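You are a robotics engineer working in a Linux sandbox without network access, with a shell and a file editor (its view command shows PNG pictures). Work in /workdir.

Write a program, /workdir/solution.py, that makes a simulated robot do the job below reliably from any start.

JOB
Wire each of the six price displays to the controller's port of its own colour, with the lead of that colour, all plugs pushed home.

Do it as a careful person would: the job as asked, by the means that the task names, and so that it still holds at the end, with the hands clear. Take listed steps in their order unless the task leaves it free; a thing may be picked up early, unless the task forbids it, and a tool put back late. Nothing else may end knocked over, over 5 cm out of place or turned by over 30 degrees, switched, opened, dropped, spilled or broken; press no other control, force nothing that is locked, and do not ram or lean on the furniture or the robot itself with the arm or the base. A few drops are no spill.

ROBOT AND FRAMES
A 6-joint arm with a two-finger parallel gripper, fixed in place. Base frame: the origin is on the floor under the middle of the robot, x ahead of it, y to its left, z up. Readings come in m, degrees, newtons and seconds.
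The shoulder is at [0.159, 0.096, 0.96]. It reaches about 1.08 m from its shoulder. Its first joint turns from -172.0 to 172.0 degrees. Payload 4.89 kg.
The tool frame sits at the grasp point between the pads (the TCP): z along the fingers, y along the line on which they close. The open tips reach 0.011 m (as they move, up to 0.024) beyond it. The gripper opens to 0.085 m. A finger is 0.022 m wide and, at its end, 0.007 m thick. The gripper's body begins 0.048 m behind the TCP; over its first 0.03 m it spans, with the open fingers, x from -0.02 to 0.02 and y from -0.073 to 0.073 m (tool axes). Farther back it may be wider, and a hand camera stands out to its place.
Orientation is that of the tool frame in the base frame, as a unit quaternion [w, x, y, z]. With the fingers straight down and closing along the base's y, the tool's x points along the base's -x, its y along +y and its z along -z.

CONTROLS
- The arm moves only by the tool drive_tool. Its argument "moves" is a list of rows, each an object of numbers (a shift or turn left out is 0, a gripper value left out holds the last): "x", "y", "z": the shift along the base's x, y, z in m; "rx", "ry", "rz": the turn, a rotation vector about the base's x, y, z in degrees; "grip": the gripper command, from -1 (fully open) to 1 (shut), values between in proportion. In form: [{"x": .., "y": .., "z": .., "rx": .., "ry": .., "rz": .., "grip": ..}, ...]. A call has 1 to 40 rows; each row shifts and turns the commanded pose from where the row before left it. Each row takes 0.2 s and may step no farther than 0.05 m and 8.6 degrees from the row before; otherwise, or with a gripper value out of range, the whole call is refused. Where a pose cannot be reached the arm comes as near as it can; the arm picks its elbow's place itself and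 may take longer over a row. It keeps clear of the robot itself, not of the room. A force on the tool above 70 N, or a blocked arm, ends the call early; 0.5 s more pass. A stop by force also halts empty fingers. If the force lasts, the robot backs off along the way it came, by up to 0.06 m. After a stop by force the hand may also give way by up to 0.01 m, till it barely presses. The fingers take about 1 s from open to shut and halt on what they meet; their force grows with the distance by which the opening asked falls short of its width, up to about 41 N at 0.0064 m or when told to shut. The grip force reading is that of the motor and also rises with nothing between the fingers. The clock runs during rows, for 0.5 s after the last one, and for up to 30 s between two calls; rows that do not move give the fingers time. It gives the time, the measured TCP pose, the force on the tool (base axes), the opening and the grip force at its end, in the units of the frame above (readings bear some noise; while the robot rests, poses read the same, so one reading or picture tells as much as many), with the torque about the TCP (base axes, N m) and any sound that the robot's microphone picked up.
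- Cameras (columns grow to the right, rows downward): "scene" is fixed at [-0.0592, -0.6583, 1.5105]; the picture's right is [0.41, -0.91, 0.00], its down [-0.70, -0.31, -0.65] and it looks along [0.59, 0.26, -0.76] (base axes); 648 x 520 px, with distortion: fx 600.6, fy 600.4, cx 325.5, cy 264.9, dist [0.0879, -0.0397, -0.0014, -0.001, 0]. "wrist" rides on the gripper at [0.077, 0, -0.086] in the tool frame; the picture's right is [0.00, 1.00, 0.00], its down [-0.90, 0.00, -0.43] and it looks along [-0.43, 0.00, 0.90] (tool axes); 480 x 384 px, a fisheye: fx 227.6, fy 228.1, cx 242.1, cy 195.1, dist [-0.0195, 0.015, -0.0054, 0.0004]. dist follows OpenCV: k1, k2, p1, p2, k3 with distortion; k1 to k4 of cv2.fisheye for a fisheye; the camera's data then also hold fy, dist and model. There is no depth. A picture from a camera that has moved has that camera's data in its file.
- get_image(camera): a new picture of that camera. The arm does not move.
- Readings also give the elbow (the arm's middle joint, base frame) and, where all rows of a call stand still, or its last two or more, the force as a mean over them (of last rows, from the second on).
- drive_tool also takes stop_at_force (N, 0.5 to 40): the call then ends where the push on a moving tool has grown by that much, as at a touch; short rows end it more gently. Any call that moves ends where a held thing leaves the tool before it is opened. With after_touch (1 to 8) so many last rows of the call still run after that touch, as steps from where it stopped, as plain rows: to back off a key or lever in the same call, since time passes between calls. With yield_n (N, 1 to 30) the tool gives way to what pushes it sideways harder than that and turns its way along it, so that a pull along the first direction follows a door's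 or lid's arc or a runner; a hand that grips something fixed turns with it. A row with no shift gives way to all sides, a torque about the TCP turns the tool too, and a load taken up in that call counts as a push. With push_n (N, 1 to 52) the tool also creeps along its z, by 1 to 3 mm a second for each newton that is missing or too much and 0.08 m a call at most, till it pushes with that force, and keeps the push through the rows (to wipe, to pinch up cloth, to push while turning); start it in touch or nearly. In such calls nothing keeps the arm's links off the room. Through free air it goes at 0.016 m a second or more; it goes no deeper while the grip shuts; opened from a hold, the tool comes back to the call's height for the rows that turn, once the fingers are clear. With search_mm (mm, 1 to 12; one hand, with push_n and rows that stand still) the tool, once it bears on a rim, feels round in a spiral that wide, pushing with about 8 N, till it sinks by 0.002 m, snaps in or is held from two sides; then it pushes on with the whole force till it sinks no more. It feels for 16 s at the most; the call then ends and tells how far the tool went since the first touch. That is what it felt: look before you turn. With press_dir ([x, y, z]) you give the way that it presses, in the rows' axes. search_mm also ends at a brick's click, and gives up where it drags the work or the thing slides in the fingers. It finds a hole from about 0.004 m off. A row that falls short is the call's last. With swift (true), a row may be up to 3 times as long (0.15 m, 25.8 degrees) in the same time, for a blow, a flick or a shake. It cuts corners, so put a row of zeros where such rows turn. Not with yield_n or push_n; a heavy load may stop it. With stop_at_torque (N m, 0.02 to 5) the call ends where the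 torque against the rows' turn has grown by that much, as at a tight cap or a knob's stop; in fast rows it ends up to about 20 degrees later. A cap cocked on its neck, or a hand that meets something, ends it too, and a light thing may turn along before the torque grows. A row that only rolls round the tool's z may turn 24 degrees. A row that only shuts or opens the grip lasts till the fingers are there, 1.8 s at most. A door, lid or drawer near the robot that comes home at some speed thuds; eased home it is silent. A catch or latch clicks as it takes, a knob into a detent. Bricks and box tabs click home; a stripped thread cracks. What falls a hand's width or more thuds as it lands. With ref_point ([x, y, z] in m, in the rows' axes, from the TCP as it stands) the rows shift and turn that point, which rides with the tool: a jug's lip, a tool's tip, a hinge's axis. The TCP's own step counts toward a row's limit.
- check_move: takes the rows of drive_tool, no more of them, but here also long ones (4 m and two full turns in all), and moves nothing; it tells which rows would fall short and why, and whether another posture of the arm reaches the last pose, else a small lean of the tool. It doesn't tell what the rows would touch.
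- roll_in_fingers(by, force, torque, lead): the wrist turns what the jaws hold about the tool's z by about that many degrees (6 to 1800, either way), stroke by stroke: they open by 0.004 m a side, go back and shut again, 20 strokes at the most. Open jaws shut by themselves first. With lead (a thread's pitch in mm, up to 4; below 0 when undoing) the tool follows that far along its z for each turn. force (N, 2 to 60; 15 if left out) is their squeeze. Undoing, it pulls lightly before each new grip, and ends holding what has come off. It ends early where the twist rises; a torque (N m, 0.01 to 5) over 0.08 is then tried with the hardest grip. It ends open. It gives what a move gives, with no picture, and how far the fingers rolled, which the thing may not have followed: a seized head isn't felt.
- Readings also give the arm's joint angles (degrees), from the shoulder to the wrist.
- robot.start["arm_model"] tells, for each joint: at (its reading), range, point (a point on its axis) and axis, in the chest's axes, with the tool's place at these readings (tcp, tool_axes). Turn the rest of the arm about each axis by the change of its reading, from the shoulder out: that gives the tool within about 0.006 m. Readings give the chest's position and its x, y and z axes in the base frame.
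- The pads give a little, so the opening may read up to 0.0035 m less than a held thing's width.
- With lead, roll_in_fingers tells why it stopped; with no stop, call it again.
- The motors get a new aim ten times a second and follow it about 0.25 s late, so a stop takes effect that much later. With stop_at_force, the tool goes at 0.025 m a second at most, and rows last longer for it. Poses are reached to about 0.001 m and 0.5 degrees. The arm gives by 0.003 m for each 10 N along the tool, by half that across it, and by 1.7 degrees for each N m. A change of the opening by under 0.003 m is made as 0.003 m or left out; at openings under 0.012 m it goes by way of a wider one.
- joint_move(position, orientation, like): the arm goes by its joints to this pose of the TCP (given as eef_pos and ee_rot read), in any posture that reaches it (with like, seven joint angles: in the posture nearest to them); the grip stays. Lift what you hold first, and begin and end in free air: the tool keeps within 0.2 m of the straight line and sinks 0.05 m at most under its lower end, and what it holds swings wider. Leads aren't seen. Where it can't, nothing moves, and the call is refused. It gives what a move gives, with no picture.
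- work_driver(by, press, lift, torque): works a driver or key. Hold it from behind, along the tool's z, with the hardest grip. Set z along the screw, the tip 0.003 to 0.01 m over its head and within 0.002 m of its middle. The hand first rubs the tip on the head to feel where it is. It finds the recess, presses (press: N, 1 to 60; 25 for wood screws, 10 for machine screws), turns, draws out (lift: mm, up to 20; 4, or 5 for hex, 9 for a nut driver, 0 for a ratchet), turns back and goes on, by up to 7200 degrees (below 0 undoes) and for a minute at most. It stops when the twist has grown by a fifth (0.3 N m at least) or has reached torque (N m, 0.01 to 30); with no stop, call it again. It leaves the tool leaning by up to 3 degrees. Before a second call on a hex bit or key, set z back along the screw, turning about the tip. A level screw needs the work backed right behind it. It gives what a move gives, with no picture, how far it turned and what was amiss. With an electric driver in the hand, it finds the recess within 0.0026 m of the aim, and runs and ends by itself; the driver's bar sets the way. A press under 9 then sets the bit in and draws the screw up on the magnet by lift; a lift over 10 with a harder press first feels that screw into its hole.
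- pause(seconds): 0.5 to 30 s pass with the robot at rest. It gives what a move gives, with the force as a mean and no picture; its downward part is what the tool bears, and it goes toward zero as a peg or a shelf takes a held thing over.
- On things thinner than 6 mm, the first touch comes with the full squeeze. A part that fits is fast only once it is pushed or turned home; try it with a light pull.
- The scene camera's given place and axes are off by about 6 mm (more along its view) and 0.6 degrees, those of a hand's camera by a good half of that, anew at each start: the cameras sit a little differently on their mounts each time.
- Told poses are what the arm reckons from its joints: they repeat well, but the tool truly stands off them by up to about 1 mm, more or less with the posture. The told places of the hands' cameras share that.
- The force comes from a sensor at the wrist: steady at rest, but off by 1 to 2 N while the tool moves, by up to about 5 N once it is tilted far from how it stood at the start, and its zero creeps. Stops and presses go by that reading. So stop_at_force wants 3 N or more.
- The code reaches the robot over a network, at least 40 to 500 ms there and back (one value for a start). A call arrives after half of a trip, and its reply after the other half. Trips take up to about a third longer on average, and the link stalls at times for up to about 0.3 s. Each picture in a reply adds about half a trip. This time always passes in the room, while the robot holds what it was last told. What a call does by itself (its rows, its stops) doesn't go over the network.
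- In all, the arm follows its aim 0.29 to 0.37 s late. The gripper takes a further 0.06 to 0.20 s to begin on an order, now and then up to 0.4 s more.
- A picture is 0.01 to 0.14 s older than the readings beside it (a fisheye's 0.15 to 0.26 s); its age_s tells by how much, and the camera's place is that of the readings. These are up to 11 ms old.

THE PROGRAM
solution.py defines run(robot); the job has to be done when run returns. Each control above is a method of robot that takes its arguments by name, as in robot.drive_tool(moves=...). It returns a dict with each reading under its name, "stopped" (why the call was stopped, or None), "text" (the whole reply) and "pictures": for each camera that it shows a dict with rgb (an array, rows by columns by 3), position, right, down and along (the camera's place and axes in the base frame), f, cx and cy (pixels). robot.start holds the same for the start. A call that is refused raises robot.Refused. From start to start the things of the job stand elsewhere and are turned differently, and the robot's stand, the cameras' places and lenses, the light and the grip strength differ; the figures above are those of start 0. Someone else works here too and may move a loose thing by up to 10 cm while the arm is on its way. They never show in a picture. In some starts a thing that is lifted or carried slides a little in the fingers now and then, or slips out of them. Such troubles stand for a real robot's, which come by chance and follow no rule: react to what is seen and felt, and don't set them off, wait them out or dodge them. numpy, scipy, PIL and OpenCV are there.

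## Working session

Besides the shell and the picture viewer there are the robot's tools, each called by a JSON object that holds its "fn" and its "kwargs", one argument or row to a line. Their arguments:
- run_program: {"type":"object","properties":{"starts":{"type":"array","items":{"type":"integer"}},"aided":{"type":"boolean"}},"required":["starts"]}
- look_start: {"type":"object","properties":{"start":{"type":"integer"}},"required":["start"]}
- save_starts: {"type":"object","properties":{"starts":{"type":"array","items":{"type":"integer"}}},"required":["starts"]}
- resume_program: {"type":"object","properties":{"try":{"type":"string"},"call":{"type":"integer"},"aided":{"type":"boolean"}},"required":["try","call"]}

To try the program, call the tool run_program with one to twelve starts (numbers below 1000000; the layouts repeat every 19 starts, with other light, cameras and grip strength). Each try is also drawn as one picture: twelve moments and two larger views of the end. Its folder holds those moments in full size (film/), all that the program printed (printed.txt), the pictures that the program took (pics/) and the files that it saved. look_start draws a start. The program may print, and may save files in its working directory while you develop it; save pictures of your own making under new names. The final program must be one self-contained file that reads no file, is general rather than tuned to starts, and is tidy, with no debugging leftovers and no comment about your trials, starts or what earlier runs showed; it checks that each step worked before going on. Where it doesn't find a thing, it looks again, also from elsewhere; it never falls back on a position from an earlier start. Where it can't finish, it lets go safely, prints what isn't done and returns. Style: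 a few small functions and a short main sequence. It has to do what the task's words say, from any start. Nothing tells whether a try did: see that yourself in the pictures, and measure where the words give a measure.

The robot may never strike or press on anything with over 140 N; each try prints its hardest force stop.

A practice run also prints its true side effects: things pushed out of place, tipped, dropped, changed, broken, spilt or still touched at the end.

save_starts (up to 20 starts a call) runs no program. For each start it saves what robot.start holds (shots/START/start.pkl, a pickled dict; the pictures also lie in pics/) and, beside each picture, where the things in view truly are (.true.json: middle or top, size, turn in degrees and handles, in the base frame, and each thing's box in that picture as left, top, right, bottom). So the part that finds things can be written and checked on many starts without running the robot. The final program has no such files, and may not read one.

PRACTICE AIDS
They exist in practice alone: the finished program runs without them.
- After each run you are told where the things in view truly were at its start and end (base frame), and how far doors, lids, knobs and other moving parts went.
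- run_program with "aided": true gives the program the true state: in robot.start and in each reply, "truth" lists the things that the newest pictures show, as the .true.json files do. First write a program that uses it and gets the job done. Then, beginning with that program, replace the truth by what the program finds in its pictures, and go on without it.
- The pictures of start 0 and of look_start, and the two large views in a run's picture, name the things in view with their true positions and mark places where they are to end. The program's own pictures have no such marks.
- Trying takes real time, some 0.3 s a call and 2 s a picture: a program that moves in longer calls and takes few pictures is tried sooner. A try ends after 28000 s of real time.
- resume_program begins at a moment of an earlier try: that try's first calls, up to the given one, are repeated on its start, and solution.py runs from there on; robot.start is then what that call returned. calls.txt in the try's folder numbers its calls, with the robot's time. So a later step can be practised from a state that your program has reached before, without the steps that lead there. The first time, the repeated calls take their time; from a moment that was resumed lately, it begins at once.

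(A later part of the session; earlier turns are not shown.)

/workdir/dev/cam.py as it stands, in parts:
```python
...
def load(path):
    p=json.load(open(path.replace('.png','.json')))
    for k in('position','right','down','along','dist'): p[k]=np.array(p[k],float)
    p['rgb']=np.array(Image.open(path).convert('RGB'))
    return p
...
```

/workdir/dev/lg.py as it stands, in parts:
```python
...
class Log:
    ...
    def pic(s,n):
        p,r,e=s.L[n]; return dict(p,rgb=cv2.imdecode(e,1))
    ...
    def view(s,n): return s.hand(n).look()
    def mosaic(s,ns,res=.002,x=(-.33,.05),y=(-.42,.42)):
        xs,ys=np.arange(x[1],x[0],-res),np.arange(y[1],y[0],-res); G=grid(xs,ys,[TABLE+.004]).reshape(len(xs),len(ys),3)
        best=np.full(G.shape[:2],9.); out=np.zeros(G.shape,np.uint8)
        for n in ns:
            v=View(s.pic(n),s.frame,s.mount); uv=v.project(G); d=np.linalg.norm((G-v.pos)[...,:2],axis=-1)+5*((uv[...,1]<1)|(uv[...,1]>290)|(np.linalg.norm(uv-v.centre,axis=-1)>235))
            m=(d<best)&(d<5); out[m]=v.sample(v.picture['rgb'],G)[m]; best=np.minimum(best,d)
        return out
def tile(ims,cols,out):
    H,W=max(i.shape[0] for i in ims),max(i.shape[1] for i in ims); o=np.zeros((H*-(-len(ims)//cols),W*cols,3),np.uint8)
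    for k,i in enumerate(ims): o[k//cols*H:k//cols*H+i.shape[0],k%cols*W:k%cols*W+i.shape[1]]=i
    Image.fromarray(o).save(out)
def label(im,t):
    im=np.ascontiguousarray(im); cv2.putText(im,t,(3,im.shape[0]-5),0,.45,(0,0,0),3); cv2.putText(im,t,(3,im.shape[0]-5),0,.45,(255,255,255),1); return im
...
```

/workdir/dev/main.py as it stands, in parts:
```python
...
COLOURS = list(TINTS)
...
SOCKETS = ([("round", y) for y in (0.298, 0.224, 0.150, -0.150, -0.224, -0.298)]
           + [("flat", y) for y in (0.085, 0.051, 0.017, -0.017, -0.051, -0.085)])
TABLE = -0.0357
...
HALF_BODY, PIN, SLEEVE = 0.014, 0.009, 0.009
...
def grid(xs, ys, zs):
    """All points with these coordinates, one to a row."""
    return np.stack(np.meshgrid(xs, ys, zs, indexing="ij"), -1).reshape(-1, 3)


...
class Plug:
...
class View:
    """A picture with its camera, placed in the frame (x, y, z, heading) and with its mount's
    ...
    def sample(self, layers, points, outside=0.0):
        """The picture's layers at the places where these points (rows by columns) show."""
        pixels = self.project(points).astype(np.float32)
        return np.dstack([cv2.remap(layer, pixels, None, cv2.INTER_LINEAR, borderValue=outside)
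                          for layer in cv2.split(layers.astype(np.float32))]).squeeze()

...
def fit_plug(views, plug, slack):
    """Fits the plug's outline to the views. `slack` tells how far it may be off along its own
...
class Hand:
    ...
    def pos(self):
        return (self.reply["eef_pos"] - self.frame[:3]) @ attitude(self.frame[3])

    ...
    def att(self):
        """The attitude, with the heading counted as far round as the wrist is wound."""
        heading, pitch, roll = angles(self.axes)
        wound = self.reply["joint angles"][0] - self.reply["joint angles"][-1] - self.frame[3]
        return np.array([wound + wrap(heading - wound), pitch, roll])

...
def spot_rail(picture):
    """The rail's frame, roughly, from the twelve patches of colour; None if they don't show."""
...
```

```bash
cd /workdir && cat dev/tail.py; echo ------; cat dev/brief.py; echo ------; cat dev/lg.py; echo -----; cat dev/t3.py; echo ----; ls; ls dev; nproc
```

```text
# ---- development logging
import pickle as _pk, traceback as _tb
_L = []; _S = {"hand": None, "calls": 0, "pic": 0, "mute": 0}
def _fmt(v):
    if isinstance(v, Plug): return f"<{v.colour[0]}{v.kind[0]} {np.round(v.pos*1000,1).tolist()} {np.round(v.att,1).tolist()} m{v.misfit:.2f}>"
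    if isinstance(v, np.ndarray): return str(np.round(v*(1000 if v.size and abs(v).max()<.9 else 1),1).tolist())
    if isinstance(v, (list, tuple)): return "("+" ".join(_fmt(x) for x in v)+")"
    if isinstance(v, dict): return "{"+" ".join(_fmt(x) for x in v.values())+"}"
    if isinstance(v, (float, np.floating)): return f"{v:.3g}"
    if isinstance(v, View): return f"V{v.picture.get('n')}"
    if isinstance(v, (Hand, Table)): return ""
    return str(v)
def _note(*a):
    with open("log.txt", "a") as f: print(f"{_S['calls']}|{_S['hand'].reply['t']:.0f}", *[_fmt(x) for x in a], file=f)
def _wrapf(name, args=False, mute=False):
    if name not in globals(): return
    f = globals()[name]
    def g(*a, **k):
        _S["mute"] += mute
        try: r = f(*a, **k)
        except Trouble as e:
            _S["mute"] -= mute; _note(name, "TROUBLE", e); raise
        _S["mute"] -= mute
        if not _S["mute"]: _note(name, *([x for x in a if isinstance(x, (Plug, View))] if args else []), "->", r)
        return r
    globals()[name] = g
class _Robot:
    def __init__(s, r): s.r = r; s.start = r.start; s.Refused = r.Refused
    def drive_tool(s, **k):
        _S["calls"] += 1; r = s.r.drive_tool(**k); h = _S["hand"]; h.reply = r
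        grip = k["moves"][0].get("grip")
        if r["stopped"] or r.get("heard") or "push_n" in k or grip == 1:
            _note("   drive", "search" if "search_mm" in k else "push" if "push_n" in k else "", h.pos, np.round(h.att,1).tolist(), "F", np.round(np.array(r["force"]) @ attitude(h.frame[3]),1).tolist(), "open", r["opening"]*1000, r.get("heard") or "", (r["stopped"] or "")[16:50])
        return r
    def get_image(s, **k):
        _S["calls"] += 1; r = s.r.get_image(**k); h = _S["hand"]
        p = r["pictures"][k["camera"]]; p["n"] = _S["calls"]
        _L.append(({a: b for a, b in p.items() if a != "rgb"}, {a: h.reply[a] for a in ("eef_pos", "ee_rot", "opening", "joint angles")}, cv2.imencode(".png", p["rgb"])[1]))
        return r
_init = Hand.__init__
def _i(s, r): _init(s, r); _S["hand"] = s
Hand.__init__ = _i
for _n in ("survey", "next_plug", "plan_tow", "see_held"): _wrapf(_n, mute=True)
for _n in ("pick_up", "fit_plug", "seat_error", "push_home", "tow", "plug_in", "put_down"): _wrapf(_n)
for _n in ("crowding",): _wrapf(_n)
_run = run
def run(robot):
    try: _run(_Robot(robot))
    except Exception: print(_tb.format_exc()[-900:])
    h = _S["hand"]; _note("end"); _pk.dump((h.frame, h.mount, h.base, _L), open("log.pkl", "wb"))
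------
import sys,re,glob
for d in sys.argv[1:]:
    d=glob.glob(f'runs/*{d.split("_")[0]}_start{d.split("_")[1]}')[0]; out=''
    for l in open(d+'/log.txt'):
        n=l.split('|')[0]
        if 'next_plug ->' in l:
            m=re.search(r'<(\w\w) \[(.*?), (.*?), .*?\] \[(.*?),.* m(.*)>',l)
            out+=f"\n{n} {m[1]}({float(m[2]):.0f},{float(m[3]):.0f},{float(m[4]):.0f}) m{m[5][1:]}" if m else '\n'+l.strip()
        elif 'plan_tow ->' in l:
            v=[float(x) for x in re.findall(r'-?\d+\.\d+',l.split('->')[1])]; out+=f" TOW({v[0]:.0f},{v[1]:.0f})>({v[6]:.0f},{v[7]:.0f})"
        elif 'TROUBLE' in l and not('plug_in' in l and 'TROUBLE' in last): out+=' !'+l.split('TROUBLE')[1].strip()[:34]
        elif 'crowding' in l and 'V' not in l: pass
        elif ' drive ' in l:
            k=l.split()[2]; o=re.search(r'open (\S+)\s*(.*)',l); snd=[w for w in('snap','pop','thud','click','crack') if w in o[2]]
            if k in('search','push'): out+=' '+k[0].upper()
            elif o[2].strip() and not snd: out+=f" stop@{n}"+re.search(r'F (\(.*?\))',l)[1]
            elif not snd: out+=f" g{o[1]}"
            out+=''.join(f' {w.upper()}@{n}' if w!='snap' else '+' for w in snd)
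        elif 'see_held ->' in l:
            v=[float(x) for x in re.findall(r'-?\d+\.\d+',l.split('->')[1])]; out+=f" h({v[0]:.0f},{v[1]:.1f},{v[4]:.0f})"
        elif 'seat_error' in l: out+=' '+l.split('->')[1].strip()
        last=l
    print('==',d,out)
------
import sys,pickle,re,glob; sys.path.insert(0,'dev')
from main import *
from PIL import Image
np.set_printoptions(precision=3,suppress=True,linewidth=200)
class Fake:
    def __init__(s,base): s.start={"chest position":base,"arm_model":{"point":[np.zeros(3)]}}
class Log:
    def __init__(s,d):
        s.dir=d if d.startswith('runs') else glob.glob(f'runs/*{d.split("_")[0]}_start{d.split("_")[1]}')[0]
        s.frame,s.mount,s.base,L=pickle.load(open(s.dir+'/log.pkl','rb'))[:4]
        s.L={p['n']:(p,r,e) for p,r,e in L}; s.lines=open(s.dir+'/log.txt').read().split('\n')
    def pic(s,n):
        p,r,e=s.L[n]; return dict(p,rgb=cv2.imdecode(e,1))
    def hand(s,n):
        h=Hand(Fake(s.base)); h.frame,h.mount,h.reply=s.frame,s.mount,s.L[n][1]; h.photo=lambda:s.pic(n); return h
    def view(s,n): return s.hand(n).look()
    def mosaic(s,ns,res=.002,x=(-.33,.05),y=(-.42,.42)):
        xs,ys=np.arange(x[1],x[0],-res),np.arange(y[1],y[0],-res); G=grid(xs,ys,[TABLE+.004]).reshape(len(xs),len(ys),3)
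        best=np.full(G.shape[:2],9.); out=np.zeros(G.shape,np.uint8)
        for n in ns:
            v=View(s.pic(n),s.frame,s.mount); uv=v.project(G); d=np.linalg.norm((G-v.pos)[...,:2],axis=-1)+5*((uv[...,1]<1)|(uv[...,1]>290)|(np.linalg.norm(uv-v.centre,axis=-1)>235))
            m=(d<best)&(d<5); out[m]=v.sample(v.picture['rgb'],G)[m]; best=np.minimum(best,d)
        return out
def tile(ims,cols,out):
    H,W=max(i.shape[0] for i in ims),max(i.shape[1] for i in ims); o=np.zeros((H*-(-len(ims)//cols),W*cols,3),np.uint8)
    for k,i in enumerate(ims): o[k//cols*H:k//cols*H+i.shape[0],k%cols*W:k%cols*W+i.shape[1]]=i
    Image.fromarray(o).save(out)
def label(im,t):
    im=np.ascontiguousarray(im); cv2.putText(im,t,(3,im.shape[0]-5),0,.45,(0,0,0),3); cv2.putText(im,t,(3,im.shape[0]-5),0,.45,(255,255,255),1); return im
def outline(im,v,pl,k=1,col=(255,255,255)):
    for part in pl.parts(): cv2.polylines(im,[cv2.convexHull(((v.project(part)+.5)*k*8-4).astype(np.int32))],True,col,1,cv2.LINE_AA,3)
def parse(t):
    m=re.search(r'<(\w)(\w) \[(.*?)\] \[(.*?)\] m(.*?)>',t); c=[c for c in COLOURS if c[0]==m[1]][0]
    return Plug(c,'flat' if m[2]=='f' else 'round',np.array(eval(m[3]))/1000,np.array(eval(m[4])),float(m[5]))
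if __name__=='__main__':
    ims=[]
    for d in sys.argv[2:]:
        g=Log(d); N=sorted(g.L); k=0
        for i,l in enumerate(g.lines):
            if ' survey ->' in l:
                n=int(l.split('|')[0]); k+=1
                if k<=int(sys.argv[1]): ims.append(label(g.mosaic([m for m in N if m<=n][-4:],.0018,(-.3,.03),(-.39,.39)),f'{d} {n} '+(re.search(r'<(\w\w)',g.lines[i+1]) or ['',''])[1]))
    tile(ims,3,'v/a.png')
-----
# offline: plugs, cords and tow plans on a logged survey.  t3.py run:call ...
import sys,time; sys.path.insert(0,'dev')
from lg import *
ims=[]
for a in sys.argv[1:]:
    d,n=a.split(':'); g=Log(d); n=int(n); ns=[m for m in sorted(g.L) if m<=n][-4:]
    seats={(c,k):Plug(c,k,np.array([-HALF_BODY,y,0]),np.zeros(3)) for c,(k,y) in zip([dict((c[0],c) for c in COLOURS)[x] for x in "roygbpyropgb"],SOCKETS)}
    wired={}; last=None
    for l in g.lines:
        if l and int(l.split('|')[0])<=n:
            if 'pick_up ->' in l: last=parse(l).name
            if 'snap' in l: wired[last]=seats[last]
    V=[]
    for m in ns: h=g.hand(m); h.wired=wired; V.append(h.look())
    t=time.time(); T=Table(V); res=.0012; X=(-.32,.02); Y=(-.39,.39); im=g.mosaic(ns,res,X,Y)
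    px=lambda P:np.rint(np.c_[(Y[1]-np.asarray(P)[:,1])/res,(X[1]-np.asarray(P)[:,0])/res]).astype(np.int32)
    out=[]; plugs=[]
    for c in COLOURS:
        ks=[k for k in WIDTH if (c,k) not in wired]
        for p in find_plugs(T,c,ks) if ks else []:
            plugs.append(p); gr=plug_grip(h,p,p.view); out.append(f'{c[0]}{p.kind[0]} {p.misfit:.2f} {np.round(crowding(p.view,p)).astype(int).tolist()} {"-" if gr is None else gr[1][1]}')
            cv2.polylines(im,[cv2.convexHull(px(p.parts()[0]))],True,(255,255,255) if gr else (0,0,0),1)
            for q in px(p.cord[:40]): cv2.circle(im,tuple(map(int,q)),1,(0,0,0) if p.kind=='flat' else (255,255,255),-1)
            if gr is None:
                try:
                    s_,e_,pl=plan_tow(h,T,p,seats,np.random.default_rng(0))[:3]; A=px([s_[0],e_[0],np.r_[pl,0]])
                    cv2.arrowedLine(im,tuple(map(int,A[0])),tuple(map(int,A[1])),(255,0,255),1,tipLength=.08); cv2.circle(im,tuple(map(int,A[2])),8,(255,0,255),1)
                except Trouble as e: out[-1]+=' notow'
    print(a,round(time.time()-t,1),next_lead(T,plugs,seats) if plugs else '','|',', '.join(out)); ims.append(label(im,a))
tile(ims,2,'v/a.png')
----
dev
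pics
runs
shots
solution.py
start0
v
base.py
brief.py
cal0.npy
cal11.npy
cal15.npy
cal2.npy
cal3.npy
cal9.npy
calib.py
cam.py
coarse.py
col.py
colstat.py
e1.py
e2.py
e3.py
exp.py
kin.py
lg.py
main.py
mont.py
p1.py
rails.npy
see.py
t1.py
t2.py
t3.py
tail.py
tri.py
2
```

```bash
cd /workdir && python3 dev/brief.py 013_0 013_2 013_3 013_9; python3 dev/lg.py 18 013_3; ls runs | tail -8; ls runs/*013_start3
```

```text
== runs/013_start0 
29 pf(-58,-72,-20) m.05 g15.8 h(0,-0.7,-5) S+
51 pr(-78,-115,-30) m.04 g11.2 h(2,-0.5,-5) S+
73 rf(-124,149,-33) m.06 g15.8 h(1,-0.6,-6) S+
95 rr(-146,103,-40) m.03 g11.2 h(2,-0.8,-5) S+
117 bf(-53,136,7) m.04 g15.8 h(2,-0.8,-5) S+
139 br(-37,80,53) m.03 TOW(-159,64)>(-159,-170) stop@143(0.3 -1.4 0.7) g2.6 stop@146(1.7 0.8 0.5) POP@149
156 br(-143,-225,-146) m.04 stop@161(0.2 0.5 1.4) !the fingers came down on something
171 br(-143,-228,-147) m.04 TOW(-104,-150)>(-268,-90) g1.7
189 br(-146,-227,-116) m.05 stop@194(0.1 -0.5 2) g11.2 h(0,-0.3,-5) S P P P P P !the fingers don't hold it by its s
218 br(-35,-231,-45) m.03 TOW(-62,-202)>(-118,-202) stop@222(0.2 -0.3 0.7) g1.7
236 br(-79,-197,5) m.03 g11.6 h(2,-0.8,-5) S P P P P+
262 or(-29,227,16) m.17 g11.6 h(1,-0.1,-5) S+
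284 of(-15,253,18) m.11 TOW(-120,200)>(-245,272) stop@288(0.5 0.3 1.4) g0 !the fingers missed its cord
299 of(-18,251,21) m.09 TOW(-121,200)>(-257,249) stop@303(0.4 -0.5 1.9) g2 stop@306(2.9 -0.8 0.8)
316 of(-20,248,26) m.07 TOW(-127,201)>(-252,273) stop@320(0.5 -0.6 2) g2.3 stop@323(3.8 -0.2 1)
333 of(-25,255,41) m.06 TOW(-83,200)>(-261,265) g1.7
351 of(-174,223,-27) m.07 g15.8 h(1,-0.7,-5) S+
373 yr(-119,-84,71) m.16 stop@378(0.2 -0.1 1.7) !the fingers came down on something
388 yf(-139,-95,99) m.16 !from close by it doesn't lie free
401 yf(-140,-95,100) m.15 TOW(-131,-184)>(-282,-97) stop@405(0.1 -0.6 1.1) g2
419 yf(-185,-94,-2) m.15 g15.8 h(1,-0.8,-6) S+
441 yr(-123,-104,-86) m.07 g11.2 h(-0,-0.6,-5) S+
463 gf(-152,-257,33) m.03 g15.8 h(3,-0.5,-5) S+
485 gr(-117,-281,-57) m.04 g11.6 h(1,-0.7,-5) S+
== runs/013_start2 
29 bf(-66,43,-4) m.04 g15.9 h(2,0.2,-4) S+
51 br(-63,-7,25) m.04 g11.5 h(1,-0.0,-5) S+
73 rf(-162,166,-23) m.04 g15.9 h(2,0.2,-5) S+
95 rr(-117,113,97) m.04 g11.5 h(1,-0.2,-5) S+
117 of(-44,203,-38) m.04 g15.9 h(1,0.3,-5) S+
139 or(-24,115,34) m.08 TOW(-63,93)>(-238,93) g3.3 stop@146(0 0.6 -0.2)
156 or(-85,99,33) m.03 g11.1 h(1,-0.0,-5) S+
178 yf(-113,-48,16) m.04 g15.9 h(1,0.3,-5) S+
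200 yr(-98,-87,-40) m.04 g11.5 h(1,0.2,-5) S+
222 gf(-71,-288,-14) m.04 g15.9 h(2,0.3,-5) S+
244 gr(-82,-327,-42) m.06 g11.5 h(2,0.0,-5) S+
266 pr(-83,-195,-51) m.21 !from close by it doesn't lie free
279 pr(-83,-195,-50) m.21 TOW(-188,-142)>(-291,-319) g3 stop@286(2.1 1.1 0.5) POP@289
296 pr(-98,-181,88) m.09 stop@301(-0.5 0.5 1.5) !the fingers came down on something
311 pr(-98,-179,85) m.04 TOW(-102,-219)>(-277,-219) g3 POP@318
329 pf(-132,-162,-6) m.04 g15.9 h(2,0.2,-7) S+
351 pr(-213,-201,-50) m.04 g11.1 h(1,-0.1,-6) S+
== runs/013_start3 
29 pf(-153,-136,32) m.03 g16.1 h(2,0.8,-5) S+
51 pr(-97,-187,-5) m.04 g11.5 h(3,1.3,-5) S+
73 bf(-39,87,-3) m.04 g16.1 h(1,0.7,-5) S+
95 br(-48,42,14) m.03 g11.5 h(1,0.7,-5) S+
117 of(-112,276,11) m.04 g16.1 h(1,0.4,-5) S+
139 or(-97,218,46) m.04 g11.5 h(2,1.2,-5) S+
161 rf(-62,170,5) m.06 g16.1 h(2,0.6,-5) S+
183 rr(-49,124,44) m.04 g11.5 h(2,0.6,-5) S+
205 yf(-110,0,1) m.04 g16.1 h(1,0.8,-5) S+
227 yr(-108,-44,-32) m.04 g11.5 h(2,0.5,-5) S+
249 gr(-123,-320,-91) m.07 g11.3 h(3,0.6,-5) S+
271 gf(-79,-277,-83) m.12 TOW(-111,-153)>(-247,-202) g1.9 stop@278(2.2 0.5 -0.1)
288 gf(-79,-275,-81) m.14 TOW(-87,-196)>(-209,-299) stop@292(0.1 -0.6 1.3) g0 !the fingers missed its cord
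303 gf(-83,-272,-81) m.09 TOW(-110,-154)>(-246,-204) stop@307(0.3 0.9 2.1) g1.9 stop@310(1.9 0.7 0)
320 gf(-83,-272,-83) m.10 TOW(-113,-154)>(-249,-204) g1.9 stop@327(2.1 0.8 -0.1)
337 gf(-83,-272,-83) m.11 TOW(-117,-157)>(-253,-207) g1.9 stop@344(3.1 1 -0.5)
354 gf(-83,-271,-84) m.11 TOW(-122,-153)>(-79,-80) g1.9
372 gf(-82,-225,-103) m.08 g16.1 h(3,0.5,-7) S+
== runs/013_start9 
29 yf(-102,-35,2) m.04 g16 h(1,0.0,-5) S+
51 yr(-97,-78,-37) m.04 g11.5 h(2,-0.1,-5) S+
73 gf(-55,-256,12) m.05 g16 h(2,-0.3,-5) S+
95 gr(-48,-290,-42) m.12 g11.5 h(1,-0.3,-5) S+
117 pf(-82,-131,-8) m.04 g16 h(2,-0.3,-7) S+
139 pr(-84,-178,-19) m.04 g11.5 h(2,-0.1,-5) S+
161 br(-96,63,-31) m.03 g11.5 h(2,0.1,-4) S+
183 bf(-101,44,41) m.04 g16 h(2,-0.1,-5) S+
205 of(-76,250,9) m.05 g16 h(2,-0.1,-5) S+
227 or(-65,193,12) m.06 g11.2 h(2,-0.2,-5) S+
249 rf(-151,157,16) m.08 TOW(-224,142)>(-318,176) g2.5
267 rf(-244,163,-18) m.14 g16 h(1,-0.0,-5) S+
289 rr(-156,5,-149) m.02 TOW(-126,23)>(-254,0) g2 POP@296
306 rr(-31,72,20) m.21 TOW(-67,55)>(-287,55) g2 stop@313(0.1 -0.2 -0.6) POP@315
323 rr(-144,123,58) m.05 TOW(-228,51)>(-76,-36) g1.5
341 rr(-91,20,102) m.27 g16 !the fingers don't hold it by its s
357 rr(-91,20,100) m.24 TOW(-82,-19)>(-269,14) g2
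375 rr(-222,-9,-17) m.28 g16 !the fingers don't hold it by its s
391 rr(-222,-9,-19) m.28 TOW(-255,3)>(-294,-4) g2.7
409 rr(-260,-28,-40) m.26 g16 !the fingers don't hold it by its s
425 rr(-261,-28,-40) m.24 TOW(-291,-2)>(-246,-124) stop@429(-1.2 -1.3 0.2) g2.7
443 rr(-243,-83,96) m.03 g10.7 !the fingers don't hold it by its s
459 rr(-243,-82,95) m.03 TOW(-241,-117)>(-251,-172) g2.5
477 rr(-234,-132,75) m.03 g11.2 !the fingers don't hold it by its s
497 rr(-162,285,-1) m.27 TOW(-211,291)>(-246,249) g1.5
515 rr(-208,277,27) m.26 g16 !the fingers don't hold it by its s
531 rr(-209,278,27) m.25 TOW(-241,263)>(-288,235) g2
549 rr(-263,252,28) m.43 TOW(-294,237)>(-240,172) g2
567 rr(-251,204,112) m.31 TOW(-232,164)>(-277,110) g2
585 rr(-267,140,132) m.20 g16 !the fingers don't hold it by its s
009_start0
010_start0
011_start0
012_start0
013_start0
013_start2
013_start3
013_start9
calls.txt
film
film.png
log.pkl
log.txt
pics
printed.txt
solution.py
```

View /workdir/v/a.png

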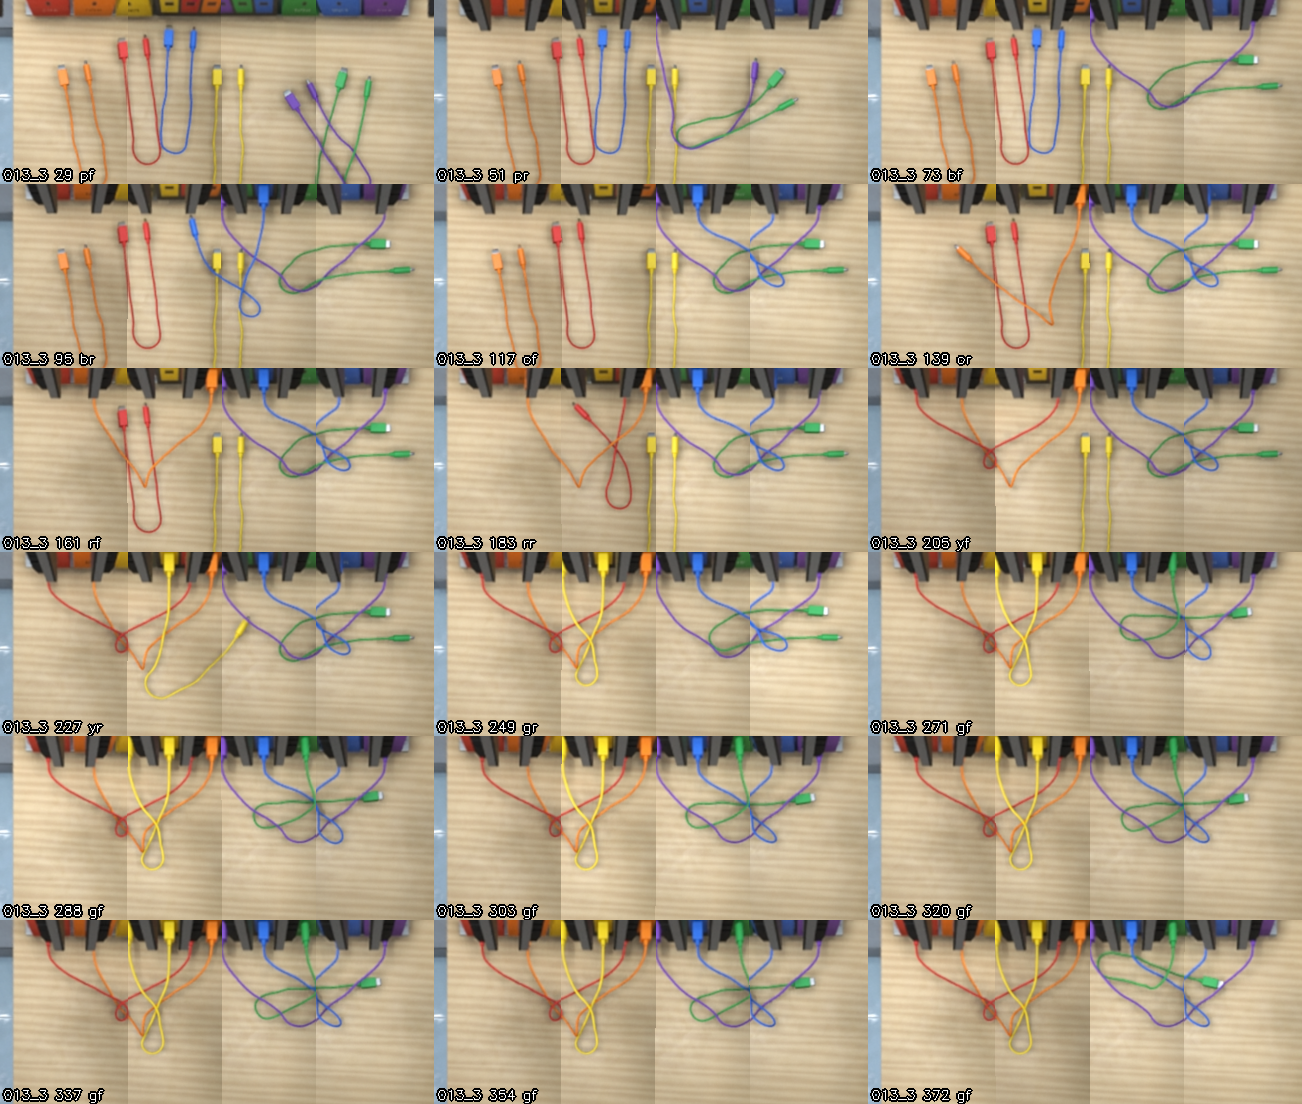

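View /workdir/start0/pics/000_scene.png

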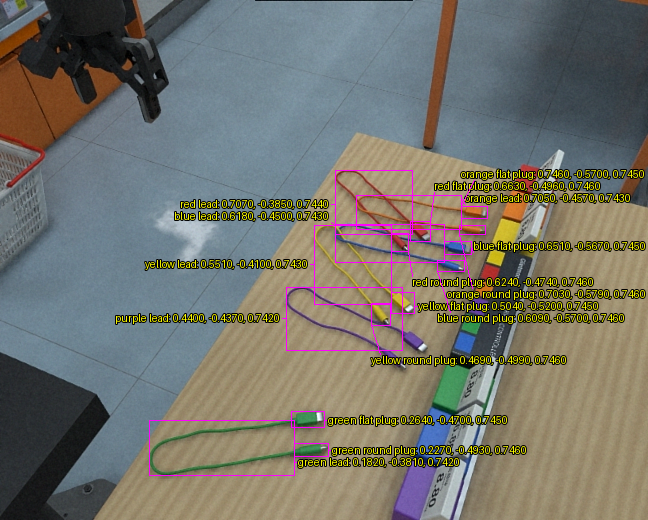

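```bash
cd /workdir && grep -E "^1(39|4[0-9]|5[0-6])\|" runs/013_start0/log.txt | cut -c1-220; echo; grep -E "^(279|28[0-9]|29[0-6]|31[1-9])\|" runs/013_start2/log.txt | cut -c1-220; sed -n 140,152p runs/013_start0/calls.txt | cut -c1-200; python3 - <<'E'
import sys; sys.path.insert(0,'dev')
from lg import *
ims=[]
for d,ns in (('013_0',(117,139,156)),('013_2',(222,244,279,296,311,329)),('013_9',(249,289,306))):
    g=Log(d); N=sorted(g.L)
    for n in ns: ims.append(label(g.mosaic([m for m in N if m<=n][-4:],.0016,(-.3,.02),(-.36,.36)),f'{d} {n}'))
tile(ims,3,'v/a.png')
E
```

```text
139|279 survey -> 
139|279 next_plug -> <br [-36.6, 80.3, -30.0] [52.8, 0.0, 0.0] m0.03>
139|279 crowding -> (0 0)
139|279 plan_tow -> (([-159.2, 64.5, -10.6] [46.7, 5.0, 0.0]) ([-159.2, -170.5, -10.6] [-114.4, 5.0, 0.0]) [-75.9, 11.3])
143|288    drive  [-159.2, 63.8, -9.9] (46.6 5 0) F (0.3 -1.4 0.7) open 16.8  : the force on the tool changed by
144|290    drive  [-159.1, 63.8, -9.9] (46.6 5.1 -0.1) F (0.8 -1.7 0.4) open 2.6  
146|299    drive  [-158.0, -83.1, 9.6] (-73 4.8 0.2) F (1.7 0.8 0.5) open 2.6  8: the force on the tool changed b
148|302 tow -> None
149|305    drive  [-119.8, -261.1, 169.7] (-0.3 0.2 0.1) F (0.6 -0.4 0.6) open 13.5 pop, pop 
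156|314 survey -> 
156|314 next_plug -> <br [-142.7, -225.3, -30.0] [-145.6, 0.0, 0.0] m0.04>
156|314 crowding -> (0 117)
156|314 crowding -> (0 117)

279|568 survey -> 
279|568 next_plug -> <pr [-83.0, -195.1, -30.0] [-50.5, 0.0, 0.0] m0.21>
279|568 plan_tow -> (([-188.4, -141.6, -10.6] [-2.5, 5.0, 0.0]) ([-290.9, -319.2, -10.6] [38.9, 5.0, 0.0]) [-193.2, -242.0])
284|580    drive  [-188.4, -142.2, -10.3] (-2.6 4.9 0.3) F (-0.9 0.3 0.2) open 3  
286|583    drive  [-195.7, -157.9, 9.3] (2.1 5.4 0.4) F (2.1 1.1 0.5) open 3  : the force on the tool changed by
288|586 tow -> None
289|588    drive  [-123.7, -260.2, 170.6] (0.5 -0.6 0.1) F (-0.7 0.2 -0.4) open 13.7 pop 
296|596 survey -> 
296|596 next_plug -> <pr [-97.8, -180.9, -30.0] [87.7, 0.0, 0.0] m0.09>
296|596 crowding -> (3.86 112)
296|596 crowding -> (3.86 112)
311|620 survey -> 
311|620 next_plug -> <pr [-97.8, -179.4, -30.0] [85.3, 0.0, 0.0] m0.04>
311|620 plan_tow -> (([-101.7, -219.2, -10.6] [83.8, 5.0, 0.0]) ([-276.7, -219.2, -10.6] [1.6, 5.0, 0.0]) [-238.5, -216.1])
316|632    drive  [-101.9, -219.5, -10.2] (83.8 5.1 0.2) F (-1.1 0.6 3.6) open 3  
318|640    drive  [-250.0, -219.2, 8.9] (1.4 5.2 -0.3) F (-1.1 0.1 0.2) open 3 pop 
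140 282.1 s drive_tool
141 284.7 s drive_tool
142 286.1 s drive_tool
143 288.4 s drive_tool
144 289.9 s drive_tool
145 291.8 s drive_tool
146 299.0 s drive_tool
147 300.7 s drive_tool
148 302.3 s drive_tool
149 305.4 s drive_tool
150 305.8 s get_image
151 308.1 s drive_tool
152 308.4 s get_image
```

View /workdir/v/a.png

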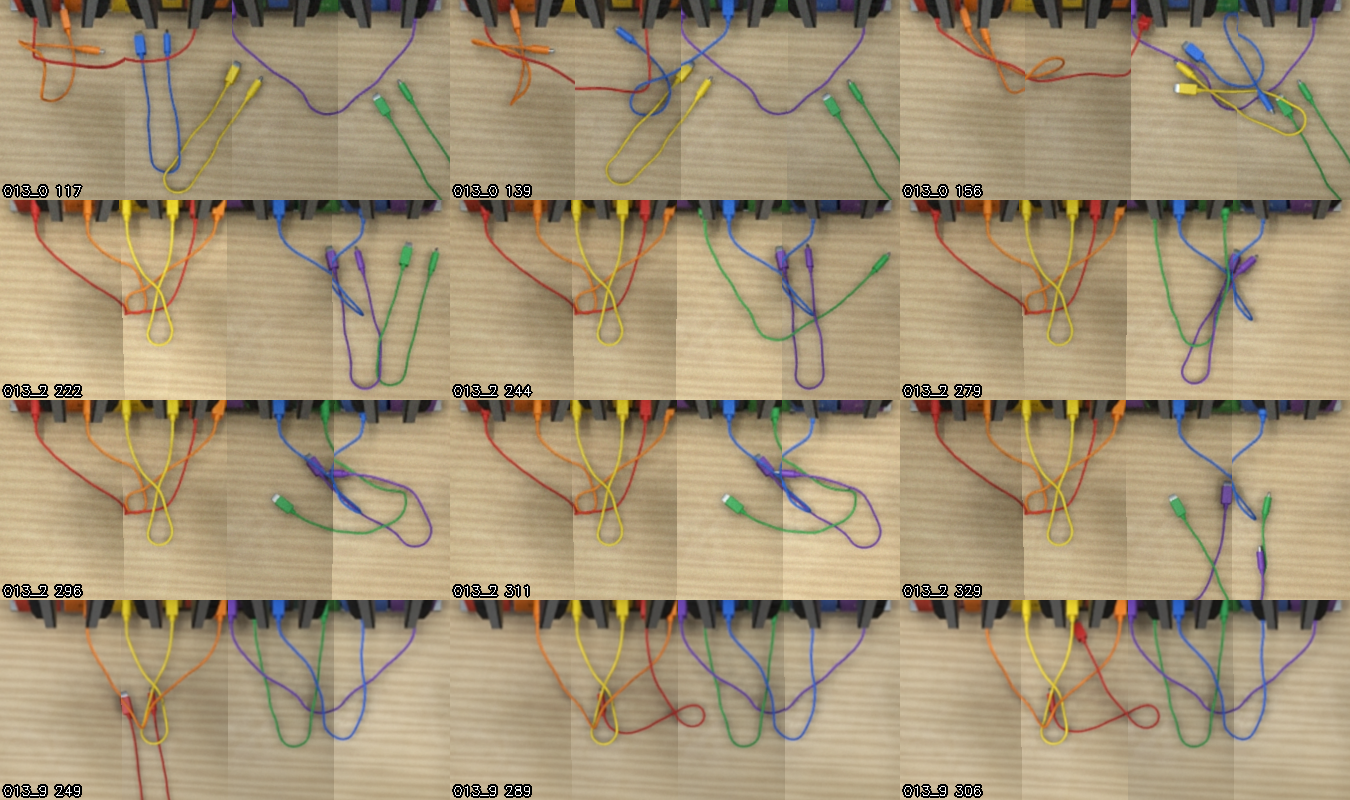

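```bash
cd /workdir && python3 - <<'E'
import sys,pickle; sys.path.insert(0,'dev')
from lg import *
R=np.load('dev/rails.npy'); print(R.shape,R[:2])
ims=[]
for k in range(19):
    s=pickle.load(open(f'shots/{k}/start.pkl','rb')); p=s['pictures']['scene']
    f=spot_rail(p)
    if f is None: print(k,'none'); continue
    v=View(p,f); res=.003; xs,ys=np.arange(.08,-.52,-res),np.arange(.5,-.5,-res)
    G=grid(xs,ys,[TABLE]).reshape(len(xs),len(ys),3); im=v.sample(p['rgb'],G).astype(np.uint8).copy()
    for x in (0,-.2,-.3,-.4): r=int((.08-x)/res); im[r,::6]=255
    for y in (.3,0,-.3): c=int((.5-y)/res); im[::6,c]=255
    ims.append(label(im,f'{k} {np.round(f,2)}'))
tile(ims,4,'v/a.png')
E
```

```text
(19, 4) [[ 0.532 -0.641 -1.577  0.776]
 [ 0.462 -0.626 -1.567  0.776]]
```

View /workdir/v/a.png

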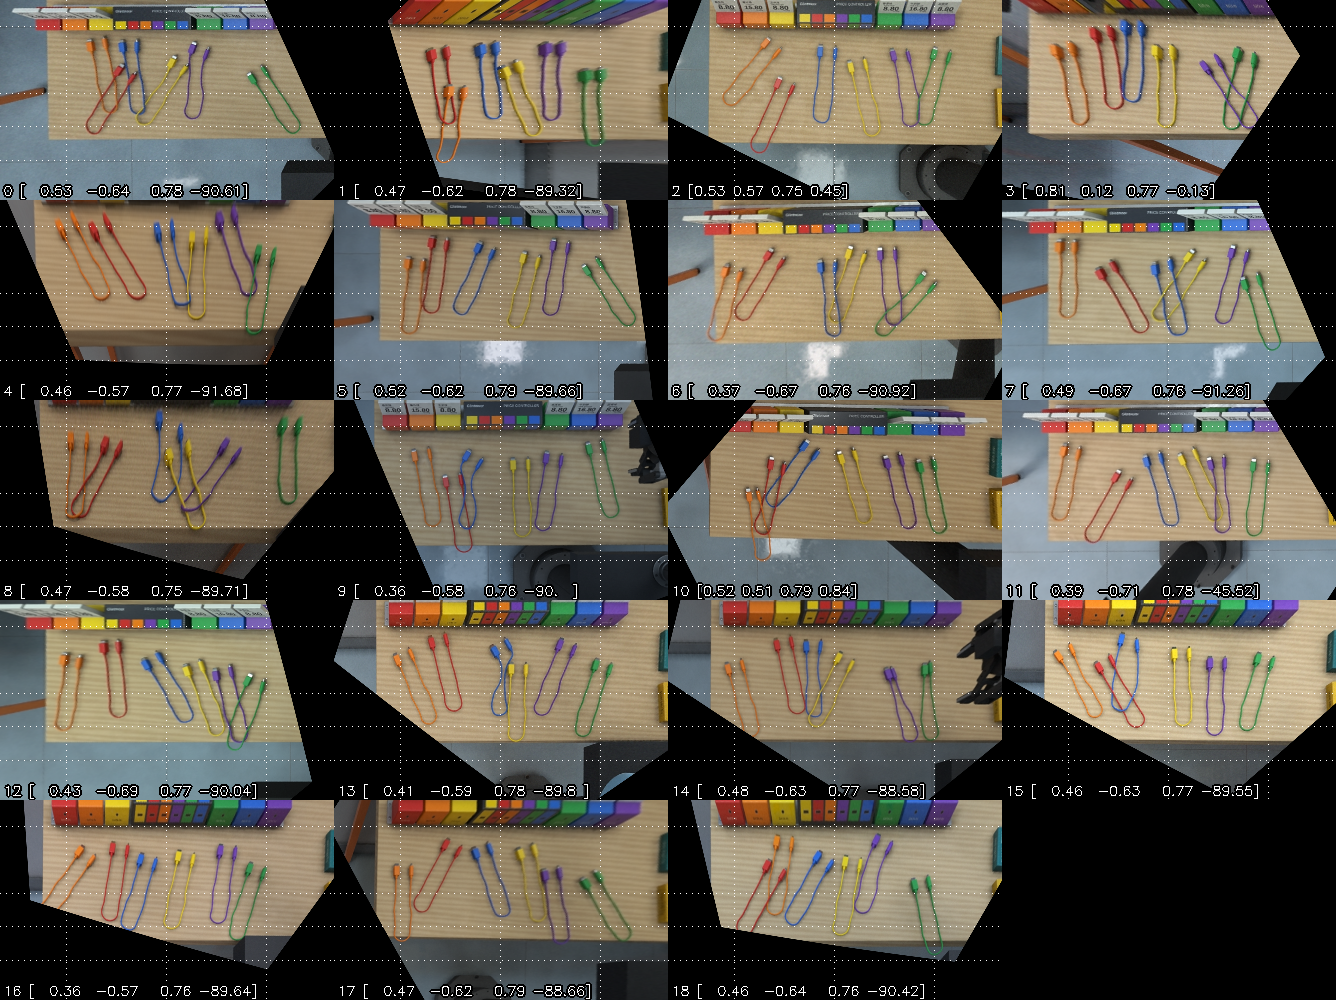

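```bash
cd /workdir && cat runs/013_start2/printed.txt | tail -5; ls runs/013_start2/pics | head -3; ls runs/013_start2/pics | wc -l; python3 - <<'E'
import sys,pickle; sys.path.insert(0,'dev')
from lg import *
seats={(c,k):Plug(c,k,np.array([-HALF_BODY,y,0]),np.zeros(3)) for c,(k,y) in zip([dict((c[0],c) for c in COLOURS)[x] for x in "roygbpyropgb"],SOCKETS)}
ims=[]
for d in ('013_0','013_2','013_3','013_9'):
    g=Log(d); N=sorted(g.L)[-7:-4]; V=[View(g.pic(n),g.frame,g.mount) for n in N]; out=[]
    crops=[np.ascontiguousarray(cv2.resize(v.picture['rgb'][200:330,120:360],None,fx=2,fy=2,interpolation=cv2.INTER_CUBIC)) for v in V]
    for s in seats.values():
        i=int(np.argmin([abs(v.pos[1]-s.pos[1]) for v in V])); f=fit_plug([V[i]],s,(.003,.001,0,5,0,0))
        out.append(f'{s.colour[0]}{s.kind[0]} {1000*(f.pos[0]+HALF_BODY):.1f} {f.att[0]:.0f} m{f.misfit:.2f}')
    print(d,' | '.join(out)); ims+=[label(c,d) for c in crops]
tile(ims,3,'v/a.png')
E
```

```text
purple round plug: from close by it doesn't lie free
purple round plug: the fingers came down on something
000_scene.json
000_scene.png
000_wrist.json
226
013_0 rr 3.8 3 m0.36 | or 3.9 0 m0.45 | yr 3.8 0 m0.46 | gr 4.2 0 m0.15 | br 3.6 0 m0.18 | pr 4.0 -1 m0.17 | yf 3.9 1 m0.19 | rf 3.8 1 m1.45 | of 3.9 0 m0.26 | pf 3.8 1 m0.17 | gf 4.2 0 m0.10 | bf 3.0 0 m1.55
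013_2 rr 4.1 1 m0.32 | or 4.0 1 m0.41 | yr 3.7 0 m0.42 | gr -3.1 -1 m1.60 | br 4.1 -1 m0.18 | pr 4.2 0 m0.14 | yf 3.8 1 m0.17 | rf 3.6 -3 m0.27 | of 3.7 -8 m0.39 | pf 4.0 0 m0.15 | gf -0.3 0 m1.60 | bf 4.1 -0 m0.12
013_3 rr 4.0 1 m0.24 | or 4.2 0 m0.28 | yr 4.1 -1 m0.31 | gr -1.5 0 m0.33 | br 4.3 -3 m0.19 | pr 4.0 -1 m0.18 | yf 3.9 1 m0.16 | rf 3.7 -0 m0.21 | of 3.4 -1 m0.27 | pf 4.1 1 m0.15 | gf 4.0 -0 m0.10 | bf 3.9 -2 m0.14
013_9 rr 10.8 0 m1.33 | or 4.1 3 m0.31 | yr 4.1 -0 m0.31 | gr 4.2 1 m0.14 | br 4.3 0 m0.18 | pr 4.0 -0 m0.15 | yf 3.9 0 m0.18 | rf 3.5 1 m1.48 | of 4.9 1 m1.39 | pf 4.0 1 m0.14 | gf 3.9 -0 m0.09 | bf 4.1 -0 m0.10
```

View /workdir/v/a.png

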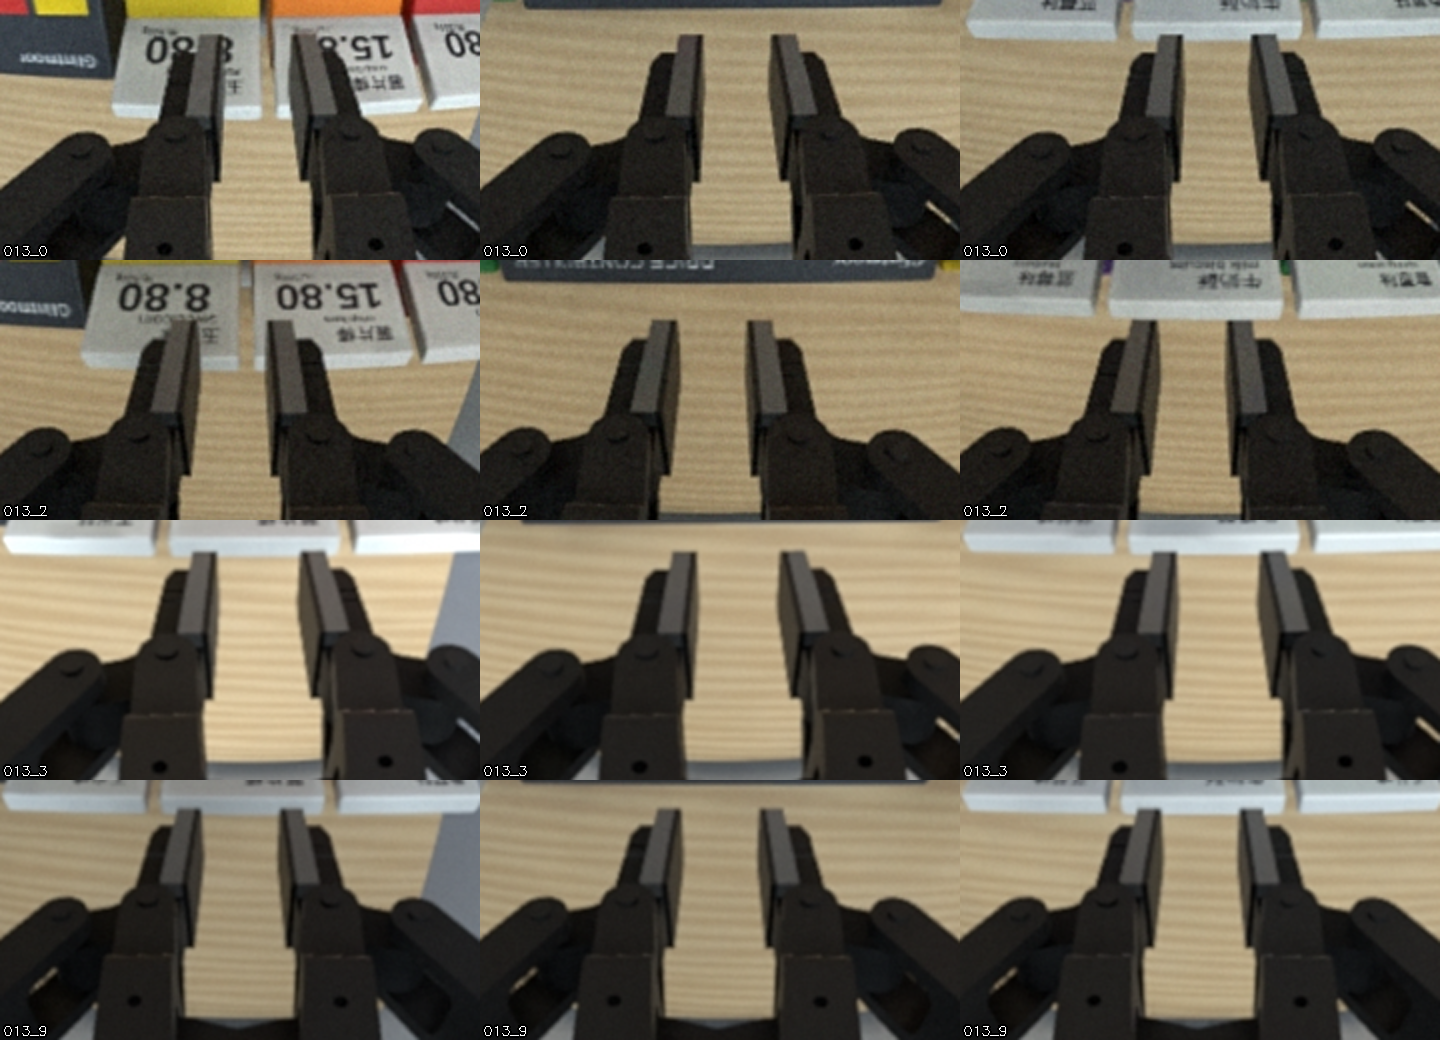

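```bash
cd /workdir && python3 - <<'E'
import sys,pickle; sys.path.insert(0,'dev')
from lg import *
seats={(c,k):Plug(c,k,np.array([-HALF_BODY,y,0]),np.zeros(3)) for c,(k,y) in zip([dict((c[0],c) for c in COLOURS)[x] for x in "roygbpyropgb"],SOCKETS)}
ims=[]
for d in ('013_0','013_2','013_3','013_9'):
    g=Log(d); N=sorted(g.L)[-7:-4]; V=[g.view(n) for n in N]; out=[]
    for s in seats.values():
        i=int(np.argmin([abs(v.pos[1]-s.pos[1]) for v in V])); f=fit_plug([V[i]],s,(.003,.001,0,5,0,0))
        out.append(f'{s.colour[0]}{s.kind[0]} {1000*(f.pos[0]+HALF_BODY):.1f} {f.att[0]:.0f} m{f.misfit:.2f}')
    print(d,' | '.join(out))
    xs,ys=np.arange(.012,-.06,-.0005),np.arange(.33,-.33,-.0005); G=grid(xs,ys,[0.003]).reshape(len(xs),len(ys),3)
    src=np.argmin([abs(v.pos[1]-G[...,1]) for v in V],0)
    ims.append(label(sum(v.sample(v.picture['rgb'],G)*(src==k)[...,None] for k,v in enumerate(V)).astype(np.uint8),d))
tile(ims,1,'v/a.png')
E
```

```text
013_0 rr -0.1 3 m0.05 | or -0.6 0 m0.05 | yr -0.7 1 m0.07 | gr 0.8 -0 m0.03 | br 0.3 0 m0.02 | pr 0.7 -1 m0.02 | yf 0.4 0 m0.03 | rf 12.8 -0 m1.60 | of -0.2 -0 m0.05 | pf -0.4 1 m0.05 | gf 0.9 0 m0.03 | bf 12.2 1 m1.60
013_2 rr 0.4 1 m0.04 | or -0.4 0 m0.05 | yr -0.8 0 m0.06 | gr 10.3 -0 m1.60 | br 0.4 -1 m0.02 | pr 0.8 0 m0.03 | yf 0.2 0 m0.03 | rf -1.3 -4 m0.06 | of -1.6 -11 m0.13 | pf 0.3 0 m0.03 | gf 12.7 1 m1.60 | bf 0.6 -1 m0.03
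013_3 rr -0.1 0 m0.02 | or -0.2 0 m0.03 | yr -0.7 -1 m0.05 | gr -2.6 0 m0.10 | br 0.3 -4 m0.03 | pr -0.1 -0 m0.02 | yf 0.5 1 m0.03 | rf 0.3 -1 m0.04 | of 0.0 -1 m0.07 | pf 0.2 -0 m0.04 | gf 0.4 -1 m0.02 | bf 0.4 -2 m0.03
013_9 rr 10.6 -0 m1.60 | or -0.2 3 m0.04 | yr -0.1 -0 m0.06 | gr 1.0 1 m0.03 | br 0.2 -0 m0.03 | pr 0.1 -0 m0.02 | yf 0.3 -1 m0.03 | rf 13.6 -0 m1.60 | of 13.1 1 m1.60 | pf 0.1 1 m0.04 | gf 0.6 -1 m0.02 | bf 0.5 -0 m0.03
```

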